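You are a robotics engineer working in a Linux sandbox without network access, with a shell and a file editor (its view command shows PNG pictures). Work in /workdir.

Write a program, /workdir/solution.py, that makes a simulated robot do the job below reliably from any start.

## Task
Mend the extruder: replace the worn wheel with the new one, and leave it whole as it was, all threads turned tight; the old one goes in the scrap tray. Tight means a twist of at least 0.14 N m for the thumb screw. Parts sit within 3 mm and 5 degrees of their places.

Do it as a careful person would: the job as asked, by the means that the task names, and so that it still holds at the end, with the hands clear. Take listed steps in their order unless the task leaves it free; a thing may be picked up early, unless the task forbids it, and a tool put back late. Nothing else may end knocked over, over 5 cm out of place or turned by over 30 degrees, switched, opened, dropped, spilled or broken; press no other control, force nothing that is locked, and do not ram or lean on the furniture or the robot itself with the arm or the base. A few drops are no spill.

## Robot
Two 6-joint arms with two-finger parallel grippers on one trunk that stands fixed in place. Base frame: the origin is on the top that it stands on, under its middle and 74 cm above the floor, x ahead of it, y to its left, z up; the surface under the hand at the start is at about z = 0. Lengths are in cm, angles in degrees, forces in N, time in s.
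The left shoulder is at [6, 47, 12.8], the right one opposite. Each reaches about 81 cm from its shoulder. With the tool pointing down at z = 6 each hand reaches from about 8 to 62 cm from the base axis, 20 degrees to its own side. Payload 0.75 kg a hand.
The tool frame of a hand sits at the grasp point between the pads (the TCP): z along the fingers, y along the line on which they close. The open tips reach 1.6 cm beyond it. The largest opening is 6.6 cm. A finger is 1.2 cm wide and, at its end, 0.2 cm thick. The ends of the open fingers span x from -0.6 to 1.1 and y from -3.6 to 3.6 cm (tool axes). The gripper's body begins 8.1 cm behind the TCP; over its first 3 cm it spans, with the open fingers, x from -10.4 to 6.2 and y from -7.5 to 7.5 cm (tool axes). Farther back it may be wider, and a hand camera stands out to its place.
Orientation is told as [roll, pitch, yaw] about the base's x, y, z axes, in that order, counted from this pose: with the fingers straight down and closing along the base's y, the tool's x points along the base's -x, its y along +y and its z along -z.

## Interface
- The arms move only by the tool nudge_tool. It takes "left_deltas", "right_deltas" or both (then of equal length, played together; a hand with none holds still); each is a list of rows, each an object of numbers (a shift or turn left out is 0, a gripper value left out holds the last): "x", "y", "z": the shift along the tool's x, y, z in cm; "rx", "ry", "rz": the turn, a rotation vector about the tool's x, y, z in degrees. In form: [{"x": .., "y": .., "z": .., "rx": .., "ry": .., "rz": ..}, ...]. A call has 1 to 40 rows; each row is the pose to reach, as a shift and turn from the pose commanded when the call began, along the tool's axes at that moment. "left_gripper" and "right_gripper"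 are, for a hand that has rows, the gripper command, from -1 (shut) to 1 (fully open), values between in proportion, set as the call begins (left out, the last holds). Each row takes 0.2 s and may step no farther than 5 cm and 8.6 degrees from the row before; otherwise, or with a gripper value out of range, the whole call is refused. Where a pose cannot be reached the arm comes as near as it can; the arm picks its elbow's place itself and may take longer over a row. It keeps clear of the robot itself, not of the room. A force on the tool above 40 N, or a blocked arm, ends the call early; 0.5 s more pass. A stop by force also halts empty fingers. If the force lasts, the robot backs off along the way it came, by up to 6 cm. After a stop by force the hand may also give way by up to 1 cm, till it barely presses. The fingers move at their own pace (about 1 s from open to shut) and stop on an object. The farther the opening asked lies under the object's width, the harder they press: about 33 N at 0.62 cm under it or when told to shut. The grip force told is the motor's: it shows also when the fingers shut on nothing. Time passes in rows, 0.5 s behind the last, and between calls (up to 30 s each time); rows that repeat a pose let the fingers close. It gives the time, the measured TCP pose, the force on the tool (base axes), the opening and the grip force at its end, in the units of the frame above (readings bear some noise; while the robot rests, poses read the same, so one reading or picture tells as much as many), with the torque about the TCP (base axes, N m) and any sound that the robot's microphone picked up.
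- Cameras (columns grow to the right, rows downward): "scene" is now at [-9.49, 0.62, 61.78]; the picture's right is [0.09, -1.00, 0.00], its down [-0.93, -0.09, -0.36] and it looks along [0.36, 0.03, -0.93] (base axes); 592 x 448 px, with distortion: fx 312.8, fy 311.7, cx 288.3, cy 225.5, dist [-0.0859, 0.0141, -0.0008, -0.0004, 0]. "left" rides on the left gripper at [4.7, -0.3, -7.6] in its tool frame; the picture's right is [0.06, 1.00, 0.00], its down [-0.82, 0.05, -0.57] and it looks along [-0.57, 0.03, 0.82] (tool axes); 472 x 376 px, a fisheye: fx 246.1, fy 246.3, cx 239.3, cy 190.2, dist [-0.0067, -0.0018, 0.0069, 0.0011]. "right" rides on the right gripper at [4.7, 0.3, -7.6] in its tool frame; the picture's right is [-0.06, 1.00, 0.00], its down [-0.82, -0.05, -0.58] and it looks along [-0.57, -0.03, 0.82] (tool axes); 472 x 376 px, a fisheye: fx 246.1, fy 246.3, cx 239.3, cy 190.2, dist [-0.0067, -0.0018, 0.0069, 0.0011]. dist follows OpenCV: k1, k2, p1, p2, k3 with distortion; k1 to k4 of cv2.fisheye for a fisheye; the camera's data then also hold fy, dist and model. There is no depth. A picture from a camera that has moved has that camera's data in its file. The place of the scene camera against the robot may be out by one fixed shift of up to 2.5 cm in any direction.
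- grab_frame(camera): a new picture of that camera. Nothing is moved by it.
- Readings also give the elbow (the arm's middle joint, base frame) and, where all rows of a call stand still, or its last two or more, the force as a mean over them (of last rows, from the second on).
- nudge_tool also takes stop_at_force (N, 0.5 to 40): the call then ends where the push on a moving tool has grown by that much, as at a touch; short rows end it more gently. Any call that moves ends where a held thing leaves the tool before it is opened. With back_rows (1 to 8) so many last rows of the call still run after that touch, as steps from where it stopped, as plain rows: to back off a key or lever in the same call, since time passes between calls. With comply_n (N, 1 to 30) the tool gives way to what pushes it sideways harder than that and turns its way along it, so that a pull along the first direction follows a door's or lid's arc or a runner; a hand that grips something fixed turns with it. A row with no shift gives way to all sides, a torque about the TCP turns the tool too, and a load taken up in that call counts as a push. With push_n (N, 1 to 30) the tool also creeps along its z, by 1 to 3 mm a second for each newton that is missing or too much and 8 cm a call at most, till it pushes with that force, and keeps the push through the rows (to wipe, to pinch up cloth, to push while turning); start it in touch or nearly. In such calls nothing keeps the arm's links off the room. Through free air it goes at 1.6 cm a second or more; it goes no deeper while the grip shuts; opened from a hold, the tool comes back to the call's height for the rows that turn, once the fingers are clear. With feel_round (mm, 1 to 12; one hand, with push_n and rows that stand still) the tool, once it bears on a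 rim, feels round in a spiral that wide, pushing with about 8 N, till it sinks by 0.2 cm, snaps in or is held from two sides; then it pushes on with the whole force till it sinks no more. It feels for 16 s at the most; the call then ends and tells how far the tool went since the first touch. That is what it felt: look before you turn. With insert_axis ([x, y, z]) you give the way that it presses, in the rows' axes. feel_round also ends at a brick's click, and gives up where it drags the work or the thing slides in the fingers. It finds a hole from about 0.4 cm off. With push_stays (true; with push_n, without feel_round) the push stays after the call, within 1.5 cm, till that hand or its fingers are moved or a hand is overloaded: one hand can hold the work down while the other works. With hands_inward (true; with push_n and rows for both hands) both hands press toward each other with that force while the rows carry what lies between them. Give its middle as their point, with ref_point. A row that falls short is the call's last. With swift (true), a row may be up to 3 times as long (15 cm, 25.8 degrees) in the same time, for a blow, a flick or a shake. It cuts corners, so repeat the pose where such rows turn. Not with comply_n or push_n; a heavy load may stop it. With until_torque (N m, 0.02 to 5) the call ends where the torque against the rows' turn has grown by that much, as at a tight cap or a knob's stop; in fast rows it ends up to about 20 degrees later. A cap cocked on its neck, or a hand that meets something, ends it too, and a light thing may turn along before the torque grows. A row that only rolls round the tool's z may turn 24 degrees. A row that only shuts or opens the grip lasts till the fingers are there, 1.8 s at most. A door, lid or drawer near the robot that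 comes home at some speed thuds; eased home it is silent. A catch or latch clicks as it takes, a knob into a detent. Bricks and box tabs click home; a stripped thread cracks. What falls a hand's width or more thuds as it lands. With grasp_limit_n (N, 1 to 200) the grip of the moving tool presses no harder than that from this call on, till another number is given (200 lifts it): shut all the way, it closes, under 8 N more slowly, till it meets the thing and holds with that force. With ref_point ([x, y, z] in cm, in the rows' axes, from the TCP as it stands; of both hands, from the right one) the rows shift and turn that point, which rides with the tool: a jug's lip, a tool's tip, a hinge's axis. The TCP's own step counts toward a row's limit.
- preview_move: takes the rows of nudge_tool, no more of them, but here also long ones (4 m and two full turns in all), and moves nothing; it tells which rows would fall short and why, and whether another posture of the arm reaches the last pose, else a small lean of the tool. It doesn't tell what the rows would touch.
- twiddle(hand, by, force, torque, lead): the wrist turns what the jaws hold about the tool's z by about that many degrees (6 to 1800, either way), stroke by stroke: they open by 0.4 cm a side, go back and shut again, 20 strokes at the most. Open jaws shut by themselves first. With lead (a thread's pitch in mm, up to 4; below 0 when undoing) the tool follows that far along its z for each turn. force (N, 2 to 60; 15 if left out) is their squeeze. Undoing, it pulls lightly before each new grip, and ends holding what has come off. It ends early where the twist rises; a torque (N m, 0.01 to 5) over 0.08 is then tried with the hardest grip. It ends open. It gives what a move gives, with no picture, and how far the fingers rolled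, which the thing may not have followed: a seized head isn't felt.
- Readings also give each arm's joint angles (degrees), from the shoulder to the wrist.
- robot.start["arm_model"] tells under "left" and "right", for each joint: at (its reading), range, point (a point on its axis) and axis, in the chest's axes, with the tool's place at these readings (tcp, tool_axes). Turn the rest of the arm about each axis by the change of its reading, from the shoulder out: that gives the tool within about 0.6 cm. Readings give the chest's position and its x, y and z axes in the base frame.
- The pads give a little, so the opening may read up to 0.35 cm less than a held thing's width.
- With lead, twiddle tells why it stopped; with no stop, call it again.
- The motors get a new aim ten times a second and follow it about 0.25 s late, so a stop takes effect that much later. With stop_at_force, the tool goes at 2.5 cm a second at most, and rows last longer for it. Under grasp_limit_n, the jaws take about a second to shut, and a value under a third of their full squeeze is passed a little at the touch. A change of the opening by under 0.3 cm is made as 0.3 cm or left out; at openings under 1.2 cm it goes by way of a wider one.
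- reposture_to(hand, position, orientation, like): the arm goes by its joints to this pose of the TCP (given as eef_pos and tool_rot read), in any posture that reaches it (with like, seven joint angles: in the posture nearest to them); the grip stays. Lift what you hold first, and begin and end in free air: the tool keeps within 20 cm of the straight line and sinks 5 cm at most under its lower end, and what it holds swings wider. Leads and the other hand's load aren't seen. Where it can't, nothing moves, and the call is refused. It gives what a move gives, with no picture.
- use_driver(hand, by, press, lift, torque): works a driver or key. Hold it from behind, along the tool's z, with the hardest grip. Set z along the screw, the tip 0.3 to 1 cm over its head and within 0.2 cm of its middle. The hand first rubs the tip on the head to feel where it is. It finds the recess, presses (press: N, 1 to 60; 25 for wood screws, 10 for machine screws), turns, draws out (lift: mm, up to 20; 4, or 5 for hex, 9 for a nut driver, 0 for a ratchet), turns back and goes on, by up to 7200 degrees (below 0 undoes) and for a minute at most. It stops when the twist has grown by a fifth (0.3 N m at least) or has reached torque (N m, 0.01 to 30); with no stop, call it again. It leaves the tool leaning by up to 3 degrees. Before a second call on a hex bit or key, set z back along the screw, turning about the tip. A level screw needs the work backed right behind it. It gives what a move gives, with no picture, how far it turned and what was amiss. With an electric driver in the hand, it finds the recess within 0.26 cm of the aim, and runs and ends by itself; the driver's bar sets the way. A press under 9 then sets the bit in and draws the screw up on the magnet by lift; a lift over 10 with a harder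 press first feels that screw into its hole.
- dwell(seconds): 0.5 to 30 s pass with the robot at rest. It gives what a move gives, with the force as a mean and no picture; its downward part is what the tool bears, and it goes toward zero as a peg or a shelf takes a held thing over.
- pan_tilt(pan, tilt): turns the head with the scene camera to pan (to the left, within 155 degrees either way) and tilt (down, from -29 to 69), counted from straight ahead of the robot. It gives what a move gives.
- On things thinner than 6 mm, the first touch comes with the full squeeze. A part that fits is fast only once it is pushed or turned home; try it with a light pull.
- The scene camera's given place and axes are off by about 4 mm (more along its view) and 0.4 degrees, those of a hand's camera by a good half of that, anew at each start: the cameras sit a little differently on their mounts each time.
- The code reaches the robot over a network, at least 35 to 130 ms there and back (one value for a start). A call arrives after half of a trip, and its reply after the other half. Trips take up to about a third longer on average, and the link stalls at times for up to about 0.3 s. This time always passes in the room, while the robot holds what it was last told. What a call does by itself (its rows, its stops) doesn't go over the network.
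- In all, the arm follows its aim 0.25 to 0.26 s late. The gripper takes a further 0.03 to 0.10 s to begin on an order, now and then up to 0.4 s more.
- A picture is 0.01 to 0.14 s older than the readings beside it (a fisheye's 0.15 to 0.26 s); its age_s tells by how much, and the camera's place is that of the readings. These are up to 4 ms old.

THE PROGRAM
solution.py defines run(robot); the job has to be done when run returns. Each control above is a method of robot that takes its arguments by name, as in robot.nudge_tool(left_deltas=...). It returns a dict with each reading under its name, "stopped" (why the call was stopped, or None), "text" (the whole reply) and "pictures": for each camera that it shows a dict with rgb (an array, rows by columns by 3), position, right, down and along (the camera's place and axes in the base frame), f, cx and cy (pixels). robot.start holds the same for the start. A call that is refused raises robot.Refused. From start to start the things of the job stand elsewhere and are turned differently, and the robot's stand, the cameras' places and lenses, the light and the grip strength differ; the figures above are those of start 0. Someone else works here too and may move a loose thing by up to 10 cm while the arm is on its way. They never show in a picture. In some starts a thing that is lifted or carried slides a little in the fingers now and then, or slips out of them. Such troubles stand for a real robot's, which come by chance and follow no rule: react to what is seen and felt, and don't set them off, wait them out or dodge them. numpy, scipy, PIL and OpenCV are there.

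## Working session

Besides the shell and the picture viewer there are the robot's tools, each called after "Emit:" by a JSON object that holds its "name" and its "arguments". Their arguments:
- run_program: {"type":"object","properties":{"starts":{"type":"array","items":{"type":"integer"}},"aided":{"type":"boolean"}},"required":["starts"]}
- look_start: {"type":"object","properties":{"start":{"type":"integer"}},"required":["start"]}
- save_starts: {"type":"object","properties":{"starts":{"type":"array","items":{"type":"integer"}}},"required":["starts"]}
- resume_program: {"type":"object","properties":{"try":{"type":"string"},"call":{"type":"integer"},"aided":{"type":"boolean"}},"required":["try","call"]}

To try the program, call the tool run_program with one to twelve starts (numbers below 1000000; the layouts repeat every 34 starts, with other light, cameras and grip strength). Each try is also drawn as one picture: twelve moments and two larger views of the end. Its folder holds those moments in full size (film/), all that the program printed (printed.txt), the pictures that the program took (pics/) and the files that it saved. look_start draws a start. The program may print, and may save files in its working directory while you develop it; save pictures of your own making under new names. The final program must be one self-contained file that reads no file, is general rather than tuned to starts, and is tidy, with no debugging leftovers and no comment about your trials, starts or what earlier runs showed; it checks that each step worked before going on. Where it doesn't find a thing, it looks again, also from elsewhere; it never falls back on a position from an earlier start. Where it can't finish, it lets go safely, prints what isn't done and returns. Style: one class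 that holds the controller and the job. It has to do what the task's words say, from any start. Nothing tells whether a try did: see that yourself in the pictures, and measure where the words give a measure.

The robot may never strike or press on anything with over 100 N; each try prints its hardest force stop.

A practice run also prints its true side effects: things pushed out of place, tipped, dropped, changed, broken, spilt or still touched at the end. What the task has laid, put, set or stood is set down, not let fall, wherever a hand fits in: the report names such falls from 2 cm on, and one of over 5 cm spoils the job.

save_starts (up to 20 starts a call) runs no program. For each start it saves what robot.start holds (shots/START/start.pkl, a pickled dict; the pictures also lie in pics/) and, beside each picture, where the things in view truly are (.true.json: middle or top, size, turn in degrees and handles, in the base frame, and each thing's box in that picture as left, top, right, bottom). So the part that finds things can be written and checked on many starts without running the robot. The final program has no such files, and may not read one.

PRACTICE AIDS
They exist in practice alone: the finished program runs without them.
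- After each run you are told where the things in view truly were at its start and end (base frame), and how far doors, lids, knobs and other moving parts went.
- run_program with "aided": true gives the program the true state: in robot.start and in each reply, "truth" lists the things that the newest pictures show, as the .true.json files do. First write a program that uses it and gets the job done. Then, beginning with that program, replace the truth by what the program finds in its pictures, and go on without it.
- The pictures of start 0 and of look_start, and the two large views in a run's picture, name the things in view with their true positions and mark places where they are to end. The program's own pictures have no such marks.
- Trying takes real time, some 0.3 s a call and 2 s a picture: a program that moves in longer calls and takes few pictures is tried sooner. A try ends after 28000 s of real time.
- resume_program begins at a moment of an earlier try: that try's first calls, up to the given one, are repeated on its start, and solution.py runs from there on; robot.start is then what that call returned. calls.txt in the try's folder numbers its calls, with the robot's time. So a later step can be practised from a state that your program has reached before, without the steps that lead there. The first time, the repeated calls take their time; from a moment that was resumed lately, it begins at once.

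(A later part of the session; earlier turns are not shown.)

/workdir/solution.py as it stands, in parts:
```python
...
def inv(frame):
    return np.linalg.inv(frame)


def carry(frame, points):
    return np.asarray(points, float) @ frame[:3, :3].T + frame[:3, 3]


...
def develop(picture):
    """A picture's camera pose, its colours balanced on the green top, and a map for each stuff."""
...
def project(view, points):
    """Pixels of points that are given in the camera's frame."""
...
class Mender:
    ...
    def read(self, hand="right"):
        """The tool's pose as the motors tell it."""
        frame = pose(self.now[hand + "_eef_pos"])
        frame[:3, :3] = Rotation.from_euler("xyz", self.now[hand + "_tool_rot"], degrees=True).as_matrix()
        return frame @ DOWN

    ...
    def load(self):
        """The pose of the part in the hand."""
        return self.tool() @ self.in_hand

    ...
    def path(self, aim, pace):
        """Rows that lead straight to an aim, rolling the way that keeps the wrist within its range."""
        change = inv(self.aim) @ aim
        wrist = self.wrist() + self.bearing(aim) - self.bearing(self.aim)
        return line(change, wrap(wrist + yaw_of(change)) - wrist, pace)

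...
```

View /tmp/ends.png

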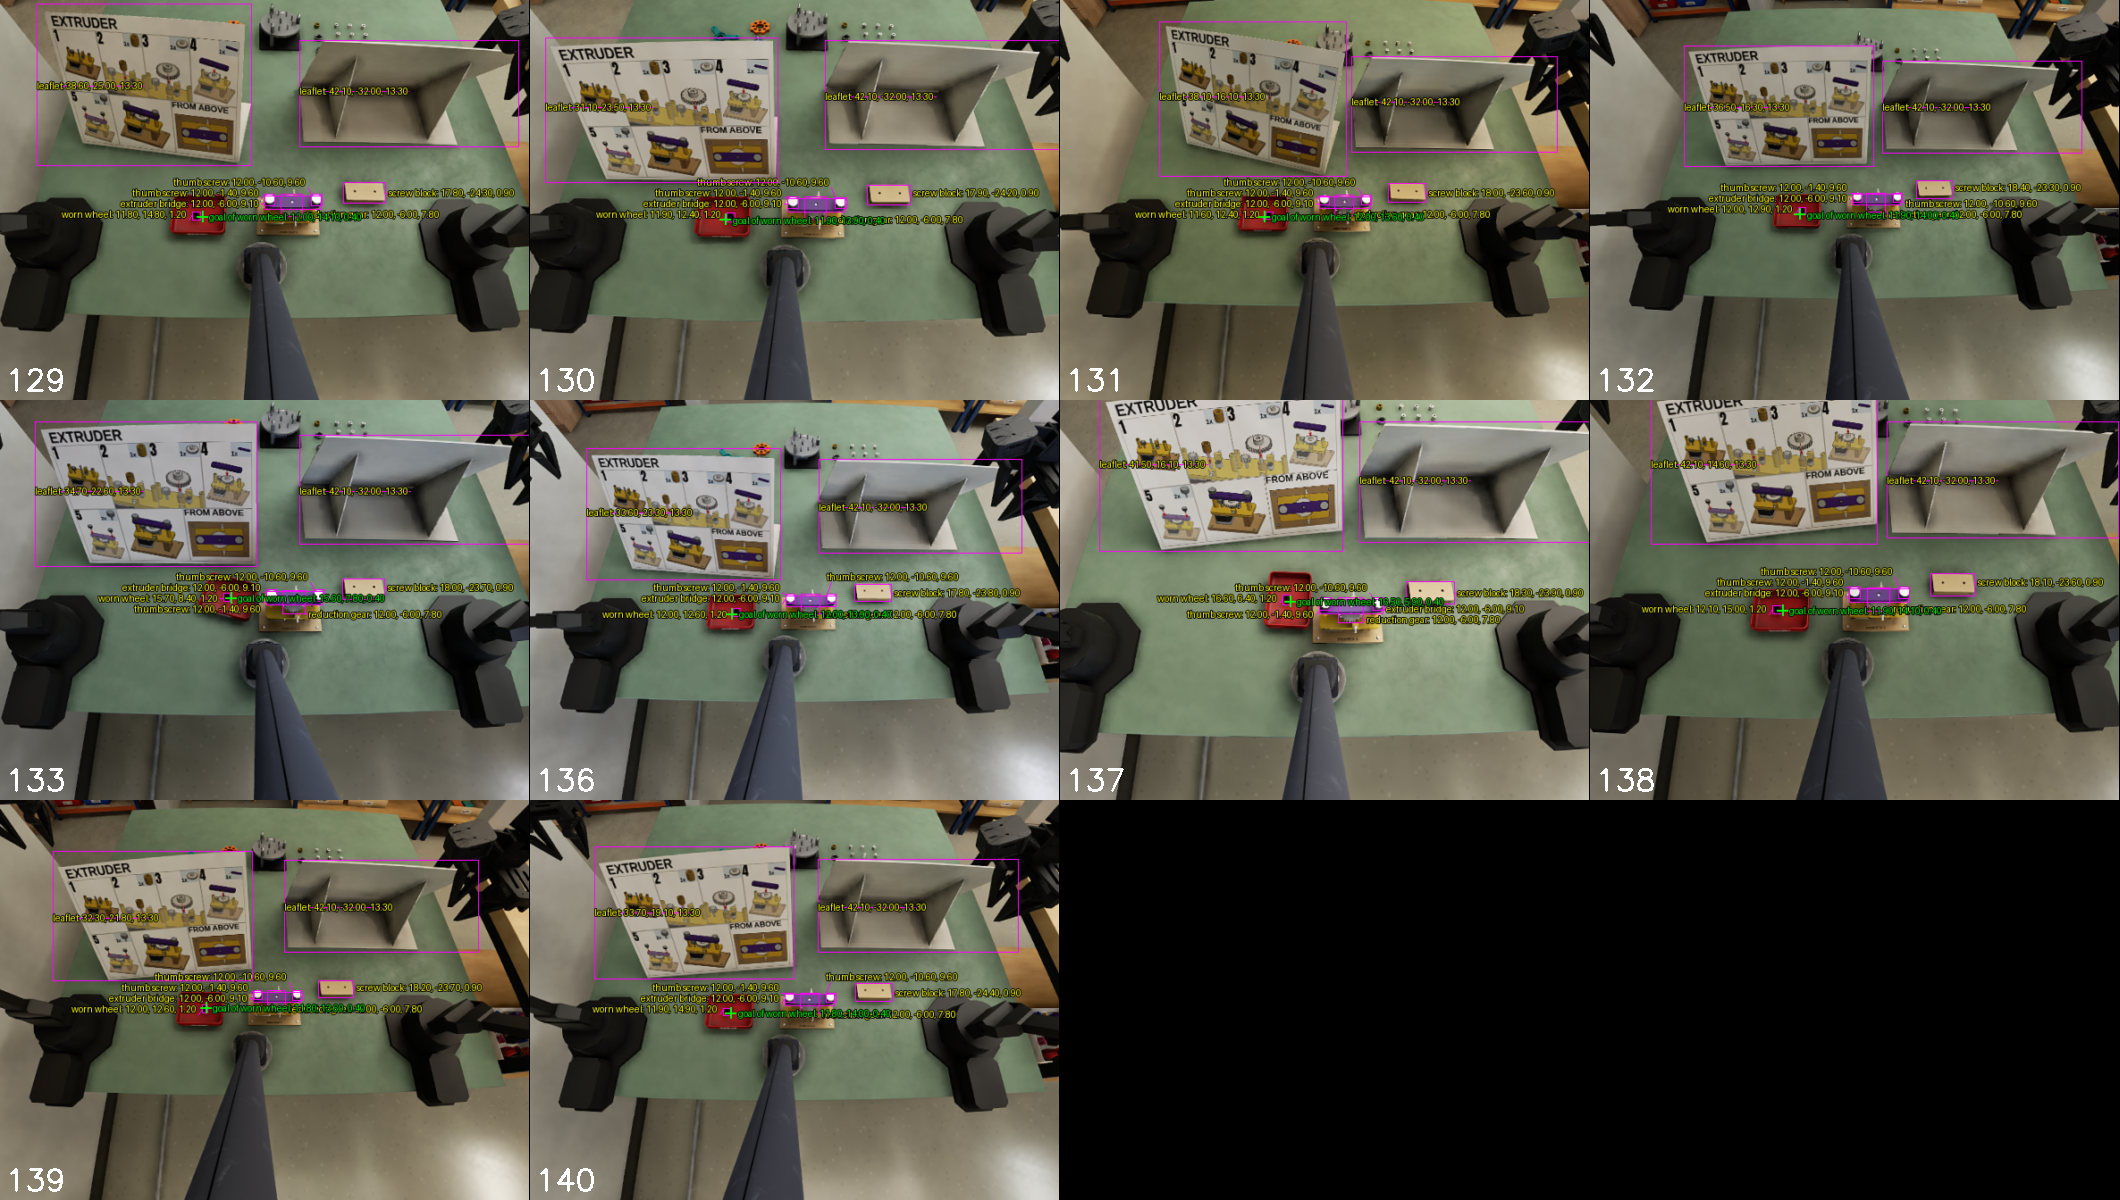

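Emit:
{"name": "look_start", "arguments": {"start": 134}}

```text
start 134: the simulator could not run this start; take another
```

Emit:
{"name": "look_start", "arguments": {"start": 135}}

```text
start 135: the simulator could not run this start; take another
```

```bash
cd /workdir; ls runs/043_start140/pics | head -8; ls runs/043_start140/pics | wc -l; python3 - <<'E'
import cv2,glob,json,numpy as np,sys
sys.path.insert(0,'/workdir')
import solution as S
ims=[]
for n in (132,133,136,137,138,139,140):
    d='/workdir/runs/043_start%d'%n; best=None
    fs=sorted(glob.glob(d+'/pics/*right*.png'))
    for k,f in enumerate(fs):
        try: j=json.load(open(f[:-4]+'.json'))
        except Exception as e: continue
        j['rgb']=cv2.imread(f)[:,:,::-1]
        v=S.develop(j); p=S.carry(S.inv(v.camera),(12,-6,6.2)); u=S.project(v,p)[0]
        if k>len(fs)*.42 and k<len(fs)*.72 and p[2]>3 and 40<u[0]<432 and 40<u[1]<336:
            c=cv2.getRectSubPix(cv2.imread(f),(110,110),tuple(map(float,u)))
            ims.append((n,k,cv2.resize(c,(150,150))))
rows=[]
for n in (132,133,136,137,138,139,140):
    r=[c for m,k,c in ims if m==n][:13]
    r+= [np.zeros((150,150,3),np.uint8)]*(13-len(r)); r=np.hstack(r); cv2.putText(r,str(n),(2,18),0,.6,(255,255,255),2); rows.append(r)
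cv2.imwrite('/tmp/wheels.png',np.vstack(rows))
E
```

```text
000_left.json
000_left.png
000_right.json
000_right.png
000_scene.json
000_scene.png
005_right.json
005_right.png
138
```

View /tmp/wheels.png

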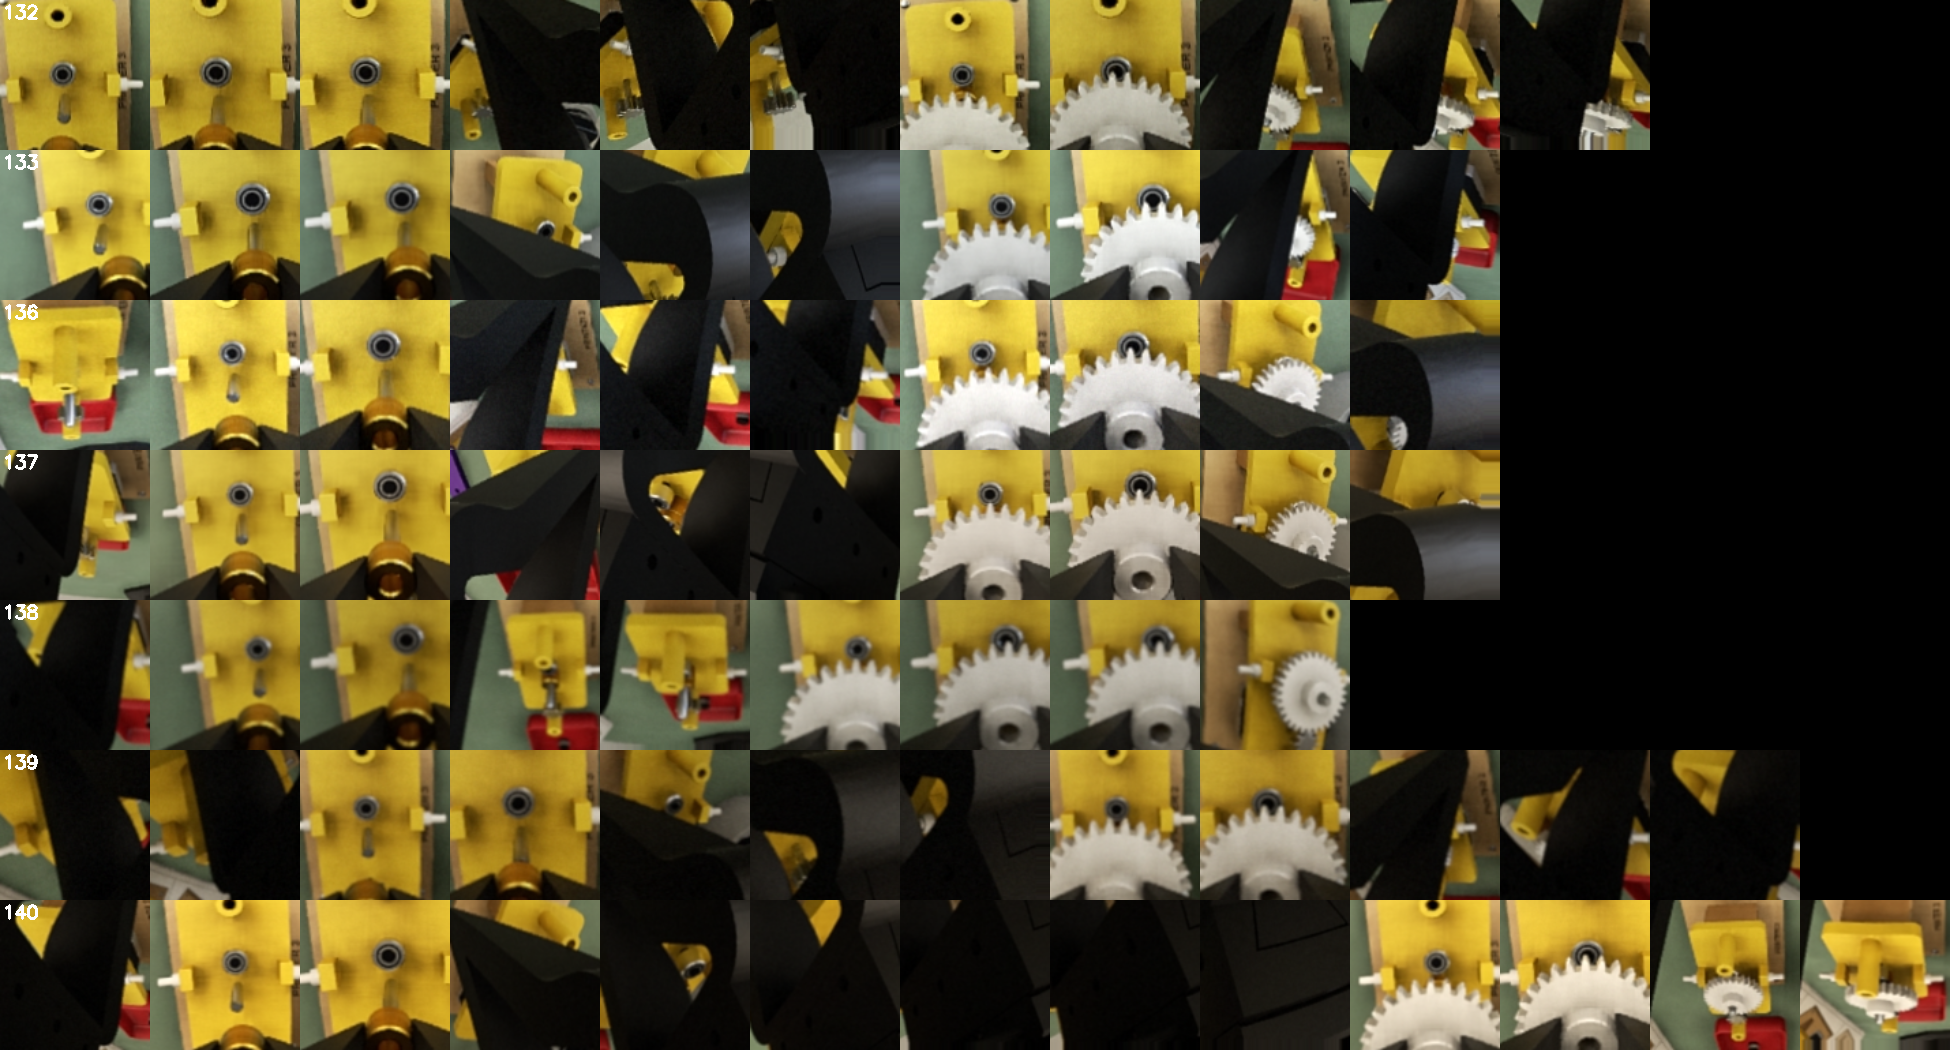

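Emit:
{"name": "run_program", "arguments": {"starts": [141,142,143,144,145,146,147,148,149,150,151,152]}}

```text
start 141: the program ran to its end; ended at 874 s after 729 calls; force stops 0; side effects: none; picture: runs/046_start141/film.png
truly, at the start (base frame, cm): new wheel middle [6.1, -15.6, 0.8], turned 112.0 degrees; reduction gear middle [12.0, -6.0, 7.8], turned -90.0 degrees; extruder bridge middle [12.0, -6.0, 9.1], turned -90.0 degrees; thumb screw middle [12.0, -1.4, 9.6], turned -90.0 degrees; thumb screw middle [12.0, -10.6, 9.6], turned -90.0 degrees; scrap top [12.0, 14.0, 0.4], turned -90.0 degrees; leaflet middle [42.1, -32.0, 13.3], turned 90.0 degrees; leaflet middle [36.1, 22.9, 13.3], turned -74.0 degrees; screw block middle [18.0, -24.0, 0.9], turned -90.0 degrees
truly, at the end (base frame, cm): reduction gear middle [12.0, -6.0, 7.8], turned -89.0 degrees; extruder bridge middle [12.0, -6.0, 9.1], turned -90.0 degrees; thumb screw middle [12.0, -1.4, 9.6], turned 168.0 degrees; thumb screw middle [12.0, -10.6, 9.6], turned 127.0 degrees; worn wheel middle [12.0, 14.6, 1.2], turned -89.0 degrees; scrap top [12.0, 14.0, 0.4], turned -90.0 degrees; leaflet middle [42.1, -32.0, 13.3], turned 90.0 degrees; screw block middle [18.3, -23.3, 0.9], turned -90.0 degrees; leaflet middle [36.1, 22.9, 13.3], turned -74.0 degrees
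The extruder is mended.

start 142: the program ran to its end; ended at 763 s after 658 calls; force stops 0; side effects: none; picture: runs/046_start142/film.png
truly, at the start (base frame, cm): new wheel middle [20.8, -8.6, 0.8], turned -151.0 degrees; reduction gear middle [12.0, -6.0, 7.8], turned -90.0 degrees; extruder bridge middle [12.0, -6.0, 9.1], turned -90.0 degrees; thumb screw middle [12.0, -1.4, 9.6], turned -90.0 degrees; thumb screw middle [12.0, -10.6, 9.6], turned -90.0 degrees; scrap top [12.0, 14.0, 0.4], turned -90.0 degrees; leaflet middle [42.1, -32.0, 13.3], turned 90.0 degrees; leaflet middle [35.9, 25.3, 13.3], turned -98.0 degrees; screw block middle [18.0, -24.0, 0.9], turned -90.0 degrees; scrap tray middle [12.0, 14.0, 1.3], turned -90.0 degrees; thumb nut middle [64.0, -24.5, 0.7], turned 90.0 degrees; thumb nut middle [64.0, -29.5, 0.7], turned 90.0 degrees; thumb nut middle [64.0, -34.5, 0.7], turned 90.0 degrees; output flange middle [67.5, 9.0, 2.3], turned 90.0 degrees; thick ball bearing middle [66.5, -18.5, 0.4], turned 90.0 degrees; ring roller middle [69.5, -25.0, 0.7], turned 90.0 degrees
truly, at the end (base frame, cm): new wheel middle [12.0, -6.0, 6.2], turned -76.0 degrees; reduction gear middle [12.0, -6.0, 7.8], turned -91.0 degrees; extruder bridge middle [12.0, -6.0, 9.1], turned -90.0 degrees; thumb screw middle [12.0, -1.4, 9.6], turned -66.0 degrees; thumb screw middle [12.0, -10.6, 9.6], turned 141.0 degrees; worn wheel middle [11.7, 14.8, 1.2], turned -89.0 degrees; scrap top [12.0, 13.8, 0.4], turned -90.0 degrees; leaflet middle [42.1, -32.0, 13.3], turned 90.0 degrees; screw block middle [18.2, -23.8, 0.9], turned -90.0 degrees; leaflet middle [35.9, 25.3, 13.3], turned -98.0 degrees
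The extruder is mended.

start 143: the program ran to its end; ended at 895 s after 719 calls; force stops 0; side effects: none; picture: runs/046_start143/film.png
truly, at the start (base frame, cm): new wheel middle [17.5, -0.9, 0.8], turned -166.0 degrees; reduction gear middle [12.0, -6.0, 7.8], turned -90.0 degrees; extruder bridge middle [12.0, -6.0, 9.1], turned -90.0 degrees; thumb screw middle [12.0, -1.4, 9.6], turned -90.0 degrees; thumb screw middle [12.0, -10.6, 9.6], turned -90.0 degrees; scrap top [12.0, 14.0, 0.4], turned -90.0 degrees; leaflet middle [36.7, 16.5, 13.3], turned -86.0 degrees; leaflet middle [42.1, -32.0, 13.3], turned 90.0 degrees; screw block middle [18.0, -24.0, 0.9], turned -90.0 degrees; scrap tray middle [12.0, 14.0, 1.3], turned -90.0 degrees; output flange middle [67.5, 9.0, 2.3], turned 90.0 degrees; thumb nut middle [64.0, -29.5, 0.7], turned 90.0 degrees
truly, at the end (base frame, cm): new wheel middle [12.0, -6.0, 6.2], turned 90.0 degrees; reduction gear middle [12.0, -6.0, 7.8], turned -101.0 degrees; extruder bridge middle [12.0, -6.0, 9.1], turned -91.0 degrees; thumb screw middle [12.0, -1.4, 9.6], turned 130.0 degrees; thumb screw middle [12.0, -10.6, 9.6], turned 136.0 degrees; worn wheel middle [11.6, 12.3, 1.2], turned -91.0 degrees; scrap top [11.9, 13.6, 0.4], turned -90.0 degrees; screw block middle [17.4, -24.8, 0.9], turned -90.0 degrees; leaflet middle [42.1, -32.0, 13.3], turned 90.0 degrees; leaflet middle [36.7, 16.5, 13.3], turned -86.0 degrees
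The extruder is mended.

start 144: the program ran to its end; ended at 807 s after 700 calls; force stops 0; side effects: none; picture: runs/046_start144/film.png
truly, at the start (base frame, cm): new wheel middle [17.6, 4.0, 0.8], turned 151.0 degrees; reduction gear middle [12.0, -6.0, 7.8], turned -90.0 degrees; extruder bridge middle [12.0, -6.0, 9.1], turned -90.0 degrees; thumb screw middle [12.0, -1.4, 9.6], turned -90.0 degrees; thumb screw middle [12.0, -10.6, 9.6], turned -90.0 degrees; scrap top [12.0, 14.0, 0.4], turned -90.0 degrees; leaflet middle [42.1, -32.0, 13.3], turned 90.0 degrees; leaflet middle [35.8, 25.0, 13.3], turned -92.0 degrees; screw block middle [18.0, -24.0, 0.9], turned -90.0 degrees; scrap tray middle [12.0, 14.0, 1.3], turned -90.0 degrees; thumb nut middle [64.0, -24.5, 0.7], turned 90.0 degrees; thumb nut middle [64.0, -29.5, 0.7], turned 90.0 degrees; thumb nut middle [64.0, -34.5, 0.7], turned 90.0 degrees; output flange middle [67.5, 9.0, 2.3], turned 90.0 degrees; ring roller middle [69.5, -25.0, 0.7], turned 90.0 degrees; ring roller middle [69.5, -29.5, 0.7], turned 90.0 degrees
truly, at the end (base frame, cm): new wheel middle [12.0, -6.0, 6.2], turned 47.0 degrees; reduction gear middle [12.0, -6.0, 7.8], turned -79.0 degrees; extruder bridge middle [12.0, -6.0, 9.1], turned -90.0 degrees; thumb screw middle [12.0, -1.4, 9.6], turned 170.0 degrees; thumb screw middle [12.0, -10.6, 9.6], turned 114.0 degrees; worn wheel middle [12.2, 14.5, 1.2], turned -89.0 degrees; scrap top [12.1, 13.6, 0.4], turned -90.0 degrees; screw block middle [17.7, -24.2, 0.9], turned -90.0 degrees; leaflet middle [42.1, -32.0, 13.3], turned 90.0 degrees; leaflet middle [35.8, 25.0, 13.3], turned -92.0 degrees
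The extruder is mended.

start 145: the program ran to its end; ended at 802 s after 688 calls; force stops 0; side effects: none; picture: runs/046_start145/film.png
truly, at the start (base frame, cm): new wheel middle [-0.2, -11.3, 0.8], turned -153.0 degrees; reduction gear middle [12.0, -6.0, 7.8], turned -90.0 degrees; extruder bridge middle [12.0, -6.0, 9.1], turned -90.0 degrees; thumb screw middle [12.0, -1.4, 9.6], turned -90.0 degrees; thumb screw middle [12.0, -10.6, 9.6], turned -90.0 degrees; scrap top [12.0, 14.0, 0.4], turned -90.0 degrees; leaflet middle [42.1, -32.0, 13.3], turned 90.0 degrees; leaflet middle [31.7, 24.0, 13.3], turned -88.0 degrees; screw block middle [18.0, -24.0, 0.9], turned -90.0 degrees; thumb nut middle [64.0, -29.5, 0.7], turned 90.0 degrees; thumb nut middle [64.0, -34.5, 0.7], turned 90.0 degrees; thumb nut middle [64.0, -24.5, 0.7], turned 90.0 degrees
truly, at the end (base frame, cm): reduction gear middle [12.0, -6.0, 7.8], turned -91.0 degrees; extruder bridge middle [12.0, -6.0, 9.1], turned -89.0 degrees; thumb screw middle [12.0, -1.4, 9.6], turned 116.0 degrees; thumb screw middle [12.0, -10.6, 9.6], turned 103.0 degrees; worn wheel middle [11.9, 14.4, 1.2], turned -90.0 degrees; scrap top [11.8, 13.6, 0.4], turned -90.0 degrees; leaflet middle [31.7, 24.0, 13.3], turned -88.0 degrees; leaflet middle [42.1, -32.0, 13.3], turned 90.0 degrees; screw block middle [17.9, -24.3, 0.9], turned -91.0 degrees
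The extruder is mended.

start 146: the program ran to its end; ended at 822 s after 719 calls; force stops 0; side effects: none; picture: runs/046_start146/film.png
truly, at the start (base frame, cm): new wheel middle [23.3, -10.0, 0.8], turned -116.0 degrees; reduction gear middle [12.0, -6.0, 7.8], turned -90.0 degrees; extruder bridge middle [12.0, -6.0, 9.1], turned -90.0 degrees; thumb screw middle [12.0, -1.4, 9.6], turned -90.0 degrees; thumb screw middle [12.0, -10.6, 9.6], turned -90.0 degrees; scrap top [12.0, 14.0, 0.4], turned -90.0 degrees; leaflet middle [42.1, -32.0, 13.3], turned 90.0 degrees; leaflet middle [40.9, 22.5, 13.3], turned -95.0 degrees; screw block middle [18.0, -24.0, 0.9], turned -90.0 degrees; scrap tray middle [12.0, 14.0, 1.3], turned -90.0 degrees; thumb nut middle [64.0, -29.5, 0.7], turned 90.0 degrees; thumb nut middle [64.0, -34.5, 0.7], turned 90.0 degrees
truly, at the end (base frame, cm): new wheel middle [12.0, -6.0, 6.2], turned 123.0 degrees; reduction gear middle [12.0, -6.0, 7.8], turned -101.0 degrees; extruder bridge middle [12.0, -6.0, 9.1], turned -90.0 degrees; thumb screw middle [12.0, -1.4, 9.6], turned -63.0 degrees; thumb screw middle [12.0, -10.6, 9.6], turned 144.0 degrees; worn wheel middle [11.9, 12.8, 1.2], turned -94.0 degrees; scrap top [12.0, 14.0, 0.4], turned -90.0 degrees; leaflet middle [42.1, -32.0, 13.3], turned 90.0 degrees; screw block middle [18.1, -24.2, 0.9], turned -89.0 degrees; leaflet middle [40.9, 22.5, 13.3], turned -95.0 degrees
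fit the new wheel: the new wheel is not where it was
The extruder is mended.

start 147: the simulator could not run this start; take another

start 148: the program ran to its end; ended at 941 s after 830 calls; force stops 0; side effects: none; picture: runs/046_start148/film.png
truly, at the start (base frame, cm): new wheel middle [17.7, 2.5, 0.8], turned -179.0 degrees; reduction gear middle [12.0, -6.0, 7.8], turned -90.0 degrees; extruder bridge middle [12.0, -6.0, 9.1], turned -90.0 degrees; thumb screw middle [12.0, -1.4, 9.6], turned -90.0 degrees; thumb screw middle [12.0, -10.6, 9.6], turned -90.0 degrees; scrap top [12.0, 14.0, 0.4], turned -90.0 degrees; leaflet middle [37.4, 16.5, 13.3], turned -71.0 degrees; leaflet middle [42.1, -32.0, 13.3], turned 90.0 degrees; screw block middle [18.0, -24.0, 0.9], turned -90.0 degrees; scrap tray middle [12.0, 14.0, 1.3], turned -90.0 degrees; thumb nut middle [64.0, -24.5, 0.7], turned 90.0 degrees; thumb nut middle [64.0, -29.5, 0.7], turned 90.0 degrees; thumb nut middle [64.0, -34.5, 0.7], turned 90.0 degrees
truly, at the end (base frame, cm): new wheel middle [12.0, -6.0, 6.2], turned -163.0 degrees; reduction gear middle [12.0, -6.0, 7.8], turned -89.0 degrees; extruder bridge middle [12.0, -6.0, 9.1], turned -90.0 degrees; thumb screw middle [12.0, -1.4, 9.6], turned -61.0 degrees; thumb screw middle [12.0, -10.6, 9.6], turned 142.0 degrees; worn wheel middle [12.0, 12.7, 1.2], turned -90.0 degrees; scrap top [12.0, 14.0, 0.4], turned -90.0 degrees; leaflet middle [42.1, -32.0, 13.3], turned 90.0 degrees; screw block middle [18.0, -24.8, 0.9], turned -92.0 degrees; leaflet middle [37.4, 16.5, 13.3], turned -71.0 degrees
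The extruder is mended.

start 149: the program ran to its end; ended at 849 s after 759 calls; force stops 0; side effects: none; picture: runs/046_start149/film.png
truly, at the start (base frame, cm): new wheel middle [19.5, 5.7, 0.8], turned -22.0 degrees; reduction gear middle [12.0, -6.0, 7.8], turned -90.0 degrees; extruder bridge middle [12.0, -6.0, 9.1], turned -90.0 degrees; thumb screw middle [12.0, -1.4, 9.6], turned -90.0 degrees; thumb screw middle [12.0, -10.6, 9.6], turned -90.0 degrees; scrap top [12.0, 14.0, 0.4], turned -90.0 degrees; leaflet middle [39.2, 14.6, 13.3], turned -91.0 degrees; leaflet middle [42.1, -32.0, 13.3], turned 90.0 degrees; screw block middle [18.0, -24.0, 0.9], turned -90.0 degrees; scrap tray middle [12.0, 14.0, 1.3], turned -90.0 degrees; thumb nut middle [64.0, -34.5, 0.7], turned 90.0 degrees; output flange middle [67.5, 9.0, 2.3], turned 90.0 degrees; thick ball bearing middle [66.5, -18.5, 0.4], turned 90.0 degrees; ring roller middle [69.5, -25.0, 0.7], turned 90.0 degrees
truly, at the end (base frame, cm): new wheel middle [12.0, -6.0, 6.2], turned -21.0 degrees; reduction gear middle [12.0, -6.0, 7.8], turned -90.0 degrees; extruder bridge middle [12.0, -6.0, 9.1], turned -91.0 degrees; thumb screw middle [12.0, -1.4, 9.6], turned 129.0 degrees; thumb screw middle [12.0, -10.6, 9.6], turned 110.0 degrees; worn wheel middle [12.4, 12.8, 1.2], turned -91.0 degrees; scrap top [12.1, 13.8, 0.4], turned -90.0 degrees; screw block middle [18.2, -23.8, 0.9], turned -91.0 degrees; leaflet middle [42.1, -32.0, 13.3], turned 90.0 degrees; leaflet middle [39.2, 14.6, 13.3], turned -91.0 degrees
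The extruder is mended.

start 150: the program ran to its end; ended at 844 s after 706 calls; force stops 0; side effects: none; picture: runs/046_start150/film.png
truly, at the start (base frame, cm): new wheel middle [19.4, 2.2, 0.8], turned -148.0 degrees; reduction gear middle [12.0, -6.0, 7.8], turned -90.0 degrees; extruder bridge middle [12.0, -6.0, 9.1], turned -90.0 degrees; thumb screw middle [12.0, -1.4, 9.6], turned -90.0 degrees; thumb screw middle [12.0, -10.6, 9.6], turned -90.0 degrees; scrap top [12.0, 14.0, 0.4], turned -90.0 degrees; leaflet middle [37.0, 20.6, 13.3], turned -99.0 degrees; leaflet middle [42.1, -32.0, 13.3], turned 90.0 degrees; screw block middle [18.0, -24.0, 0.9], turned -90.0 degrees; scrap tray middle [12.0, 14.0, 1.3], turned -90.0 degrees
truly, at the end (base frame, cm): new wheel middle [12.0, -6.0, 6.2], turned 78.0 degrees; reduction gear middle [12.0, -6.0, 7.8], turned -90.0 degrees; extruder bridge middle [12.0, -6.0, 9.1], turned -90.0 degrees; thumb screw middle [12.0, -1.4, 9.6], turned 136.0 degrees; thumb screw middle [12.0, -10.6, 9.6], turned 135.0 degrees; worn wheel middle [12.2, 12.2, 1.2], turned -91.0 degrees; scrap top [12.0, 13.8, 0.4], turned -90.0 degrees; screw block middle [18.0, -23.7, 0.9], turned -90.0 degrees; leaflet middle [42.1, -32.0, 13.3], turned 90.0 degrees; leaflet middle [37.0, 20.6, 13.3], turned -99.0 degrees
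The extruder is mended.

start 151: the program ran to its end; ended at 802 s after 673 calls; force stops 0; side effects: none; picture: runs/046_start151/film.png
truly, at the start (base frame, cm): new wheel middle [22.3, -8.6, 0.8], turned 160.0 degrees; reduction gear middle [12.0, -6.0, 7.8], turned -90.0 degrees; extruder bridge middle [12.0, -6.0, 9.1], turned -90.0 degrees; thumb screw middle [12.0, -1.4, 9.6], turned -90.0 degrees; thumb screw middle [12.0, -10.6, 9.6], turned -90.0 degrees; scrap top [12.0, 14.0, 0.4], turned -90.0 degrees; leaflet middle [38.4, 15.9, 13.3], turned -93.0 degrees; leaflet middle [42.1, -32.0, 13.3], turned 90.0 degrees; screw block middle [18.0, -24.0, 0.9], turned -90.0 degrees; scrap tray middle [12.0, 14.0, 1.3], turned -90.0 degrees; thick ball bearing middle [66.5, -18.5, 0.4], turned 90.0 degrees
truly, at the end (base frame, cm): new wheel middle [12.0, -6.0, 6.2], turned 54.0 degrees; reduction gear middle [12.0, -6.0, 7.8], turned -90.0 degrees; extruder bridge middle [12.0, -6.0, 9.1], turned -90.0 degrees; thumb screw middle [12.0, -1.4, 9.6], turned -52.0 degrees; thumb screw middle [12.0, -10.6, 9.6], turned 142.0 degrees; worn wheel middle [12.0, 15.1, 1.2], turned -90.0 degrees; scrap top [12.1, 14.0, 0.4], turned -90.0 degrees; leaflet middle [42.1, -32.0, 13.3], turned 90.0 degrees; screw block middle [18.1, -24.1, 0.9], turned -90.0 degrees; leaflet middle [38.4, 15.9, 13.3], turned -93.0 degrees
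The extruder is mended.

start 152: the program ran to its end; ended at 925 s after 744 calls; force stops 0; side effects: none; picture: runs/046_start152/film.png
truly, at the start (base frame, cm): new wheel middle [28.3, -1.4, 0.8], turned -118.0 degrees; reduction gear middle [12.0, -6.0, 7.8], turned -90.0 degrees; extruder bridge middle [12.0, -6.0, 9.1], turned -90.0 degrees; thumb screw middle [12.0, -1.4, 9.6], turned -90.0 degrees; thumb screw middle [12.0, -10.6, 9.6], turned -90.0 degrees; scrap top [12.0, 14.0, 0.4], turned -90.0 degrees; leaflet middle [35.4, 23.7, 13.3], turned -80.0 degrees; leaflet middle [42.1, -32.0, 13.3], turned 90.0 degrees; screw block middle [18.0, -24.0, 0.9], turned -90.0 degrees; scrap tray middle [12.0, 14.0, 1.3], turned -90.0 degrees; thumb nut middle [64.0, -24.5, 0.7], turned 90.0 degrees; thick ball bearing middle [66.5, -18.5, 0.4], turned 90.0 degrees
truly, at the end (base frame, cm): new wheel middle [12.0, -6.0, 6.2], turned -124.0 degrees; reduction gear middle [12.0, -6.0, 7.8], turned -78.0 degrees; extruder bridge middle [12.0, -6.0, 9.1], turned -90.0 degrees; thumb screw middle [12.0, -1.4, 9.6], turned 70.0 degrees; thumb screw middle [12.0, -10.6, 9.6], turned 142.0 degrees; worn wheel middle [11.8, 12.3, 1.2], turned -91.0 degrees; scrap top [11.9, 13.6, 0.4], turned -90.0 degrees; leaflet middle [42.1, -32.0, 13.3], turned 90.0 degrees; screw block middle [18.2, -23.7, 0.9], turned -90.0 degrees; leaflet middle [35.4, 23.7, 13.3], turned -80.0 degrees
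The extruder is mended.
```

```bash
cd /workdir; cmp solution.py runs/046_start152/solution.py && cmp solution.py dev/safe_043.py && echo "same file as tried"; grep -n -E "^(import|from|class|def run)" solution.py; cat runs/04[36]_start*/printed.txt | sort | uniq -c
python3 - <<'E'
import cv2,glob,numpy as np
ims=[]
for d in sorted(glob.glob('/workdir/runs/046_start*')):
    f=sorted(glob.glob(d+'/film/*'))
    if not f: continue
    im=cv2.resize(cv2.imread(f[-1]),(518,392))
    cv2.putText(im,d[-3:],(5,385),0,1,(255,255,255),2); ims.append(im)
while len(ims)%4: ims.append(0*ims[0])
cv2.imwrite('/tmp/ends2.png',np.vstack([np.hstack(ims[i:i+4]) for i in range(0,len(ims),4)]))
E
```

```text
same file as tried
6:import heapq
7:from types import SimpleNamespace
9:import cv2
10:import numpy as np
11:from scipy.optimize import lsq_linear
12:from scipy.spatial.transform import Rotation
500:class Mender:
1339:def run(robot):
     21 The extruder is mended.
      1 fit the new wheel: the new wheel is not where it was
```

View /tmp/ends2.png

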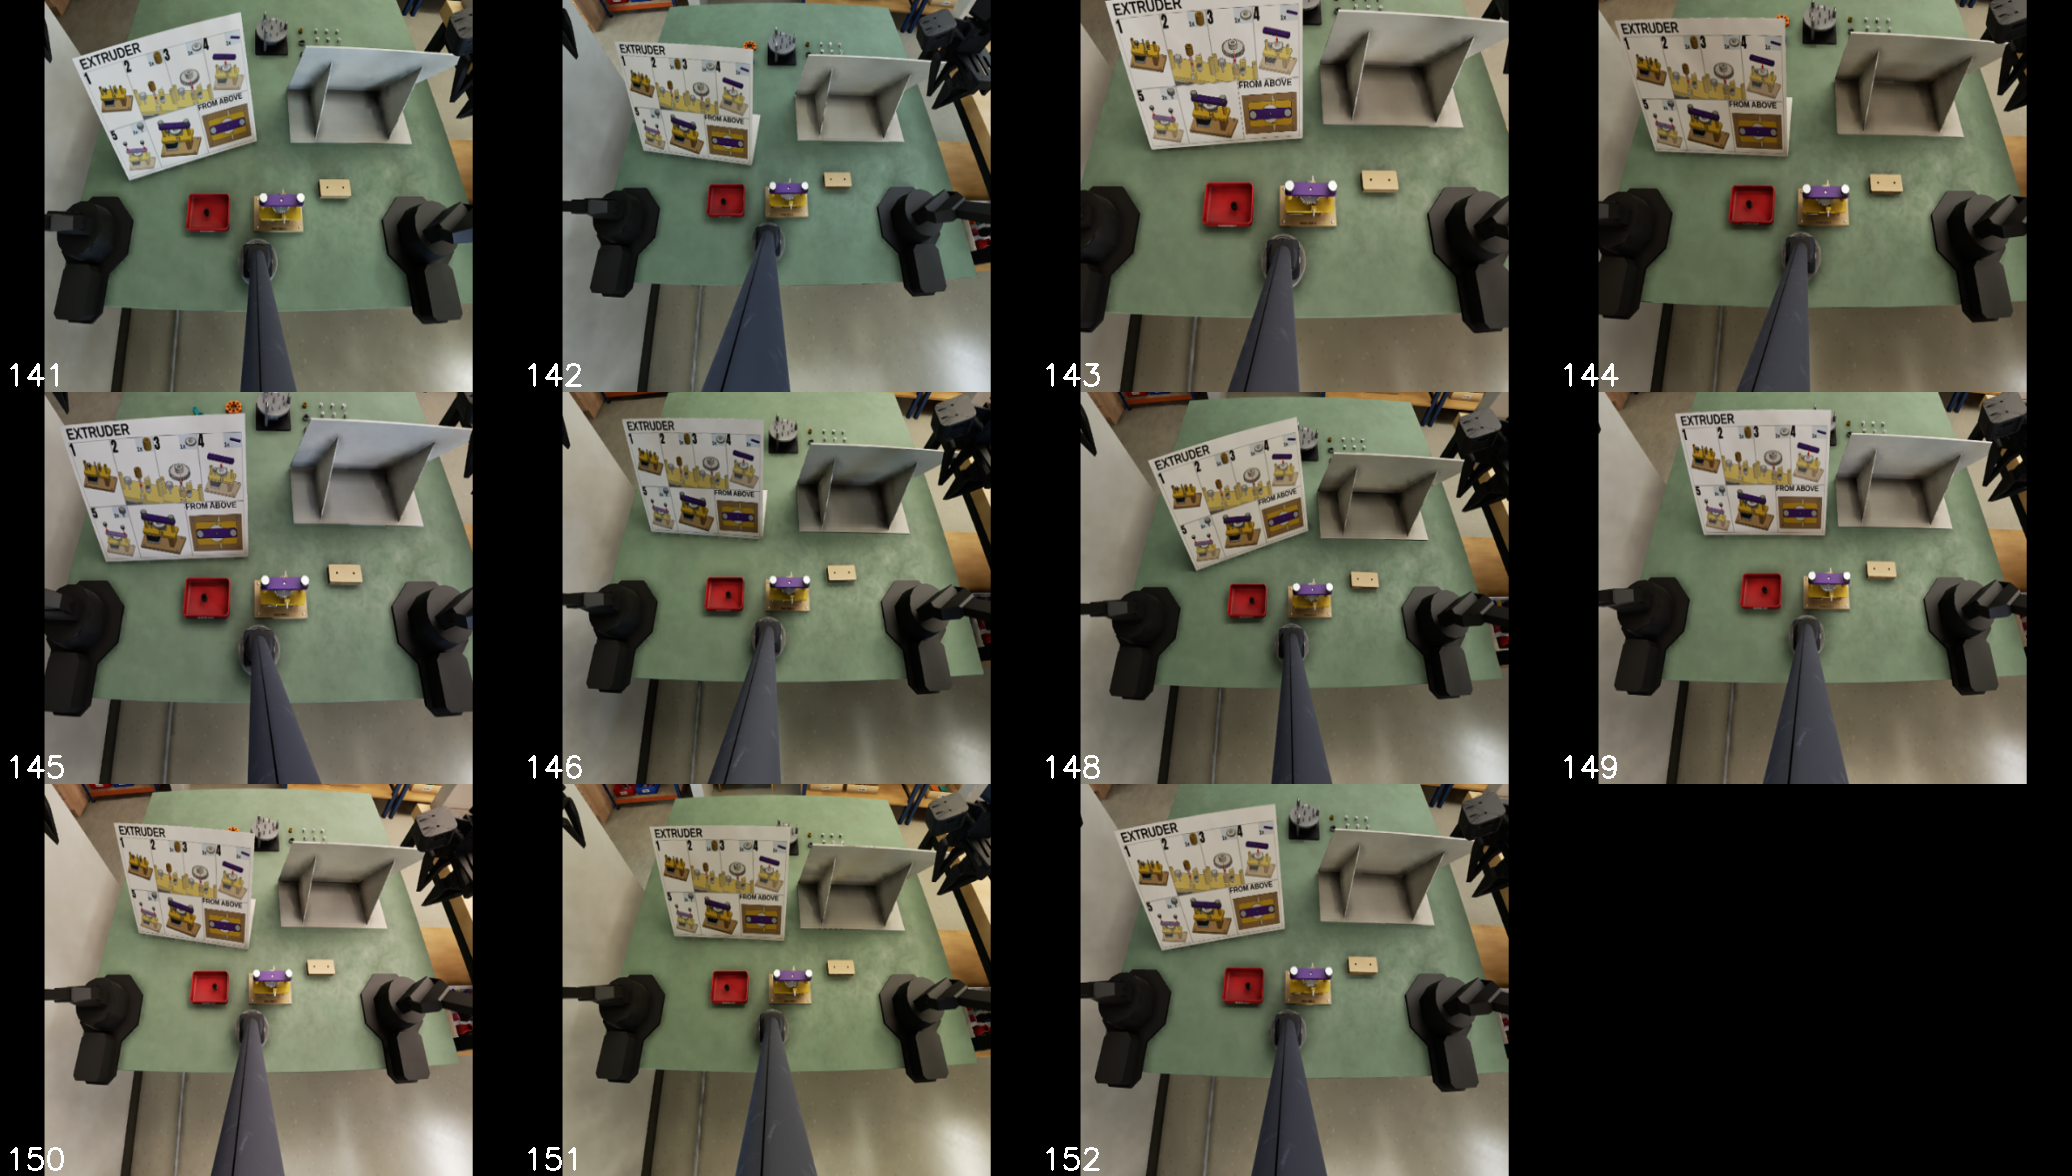

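```bash
cd /workdir && cmp solution.py dev/safe_043.py && echo identical && python3 -c "import ast;t=ast.parse(open('solution.py').read());print([n.name for n in t.body if isinstance(n,(ast.ClassDef,ast.FunctionDef))])" && grep -nE "open\(|truth|pickle|np\.load|imread|imwrite" solution.py; wc -l solution.py
```

```text
identical
['pose', 'level', 'inv', 'carry', 'turn_of', 'yaw_of', 'tilt_of', 'wrap', 'gap', 'moved', 'raised', 'line', 'prism', 'rod', 'hole', 'finger_corners', 'finger_model', 'footprint', 'rims', 'contour', 'plan_distance', 'hidden', 'ramp', 'develop', 'project', 'sample', 'mask_fingers', 'silhouette', 'find_edges', 'best_shift', 'fit', 'around', 'from_above', 'band_mean', 'spot', 'match', 'thing', 'socket', 'place_in', 'lowest', 'resting', 'ground', 'hand_points', 'tip_height', 'hold', 'hold_on_top', 'squared', 'Mender', 'run']
4:degrees off the truth, so the hand's pose is taken from the extruder's outline in its camera.
1340 solution.py
```

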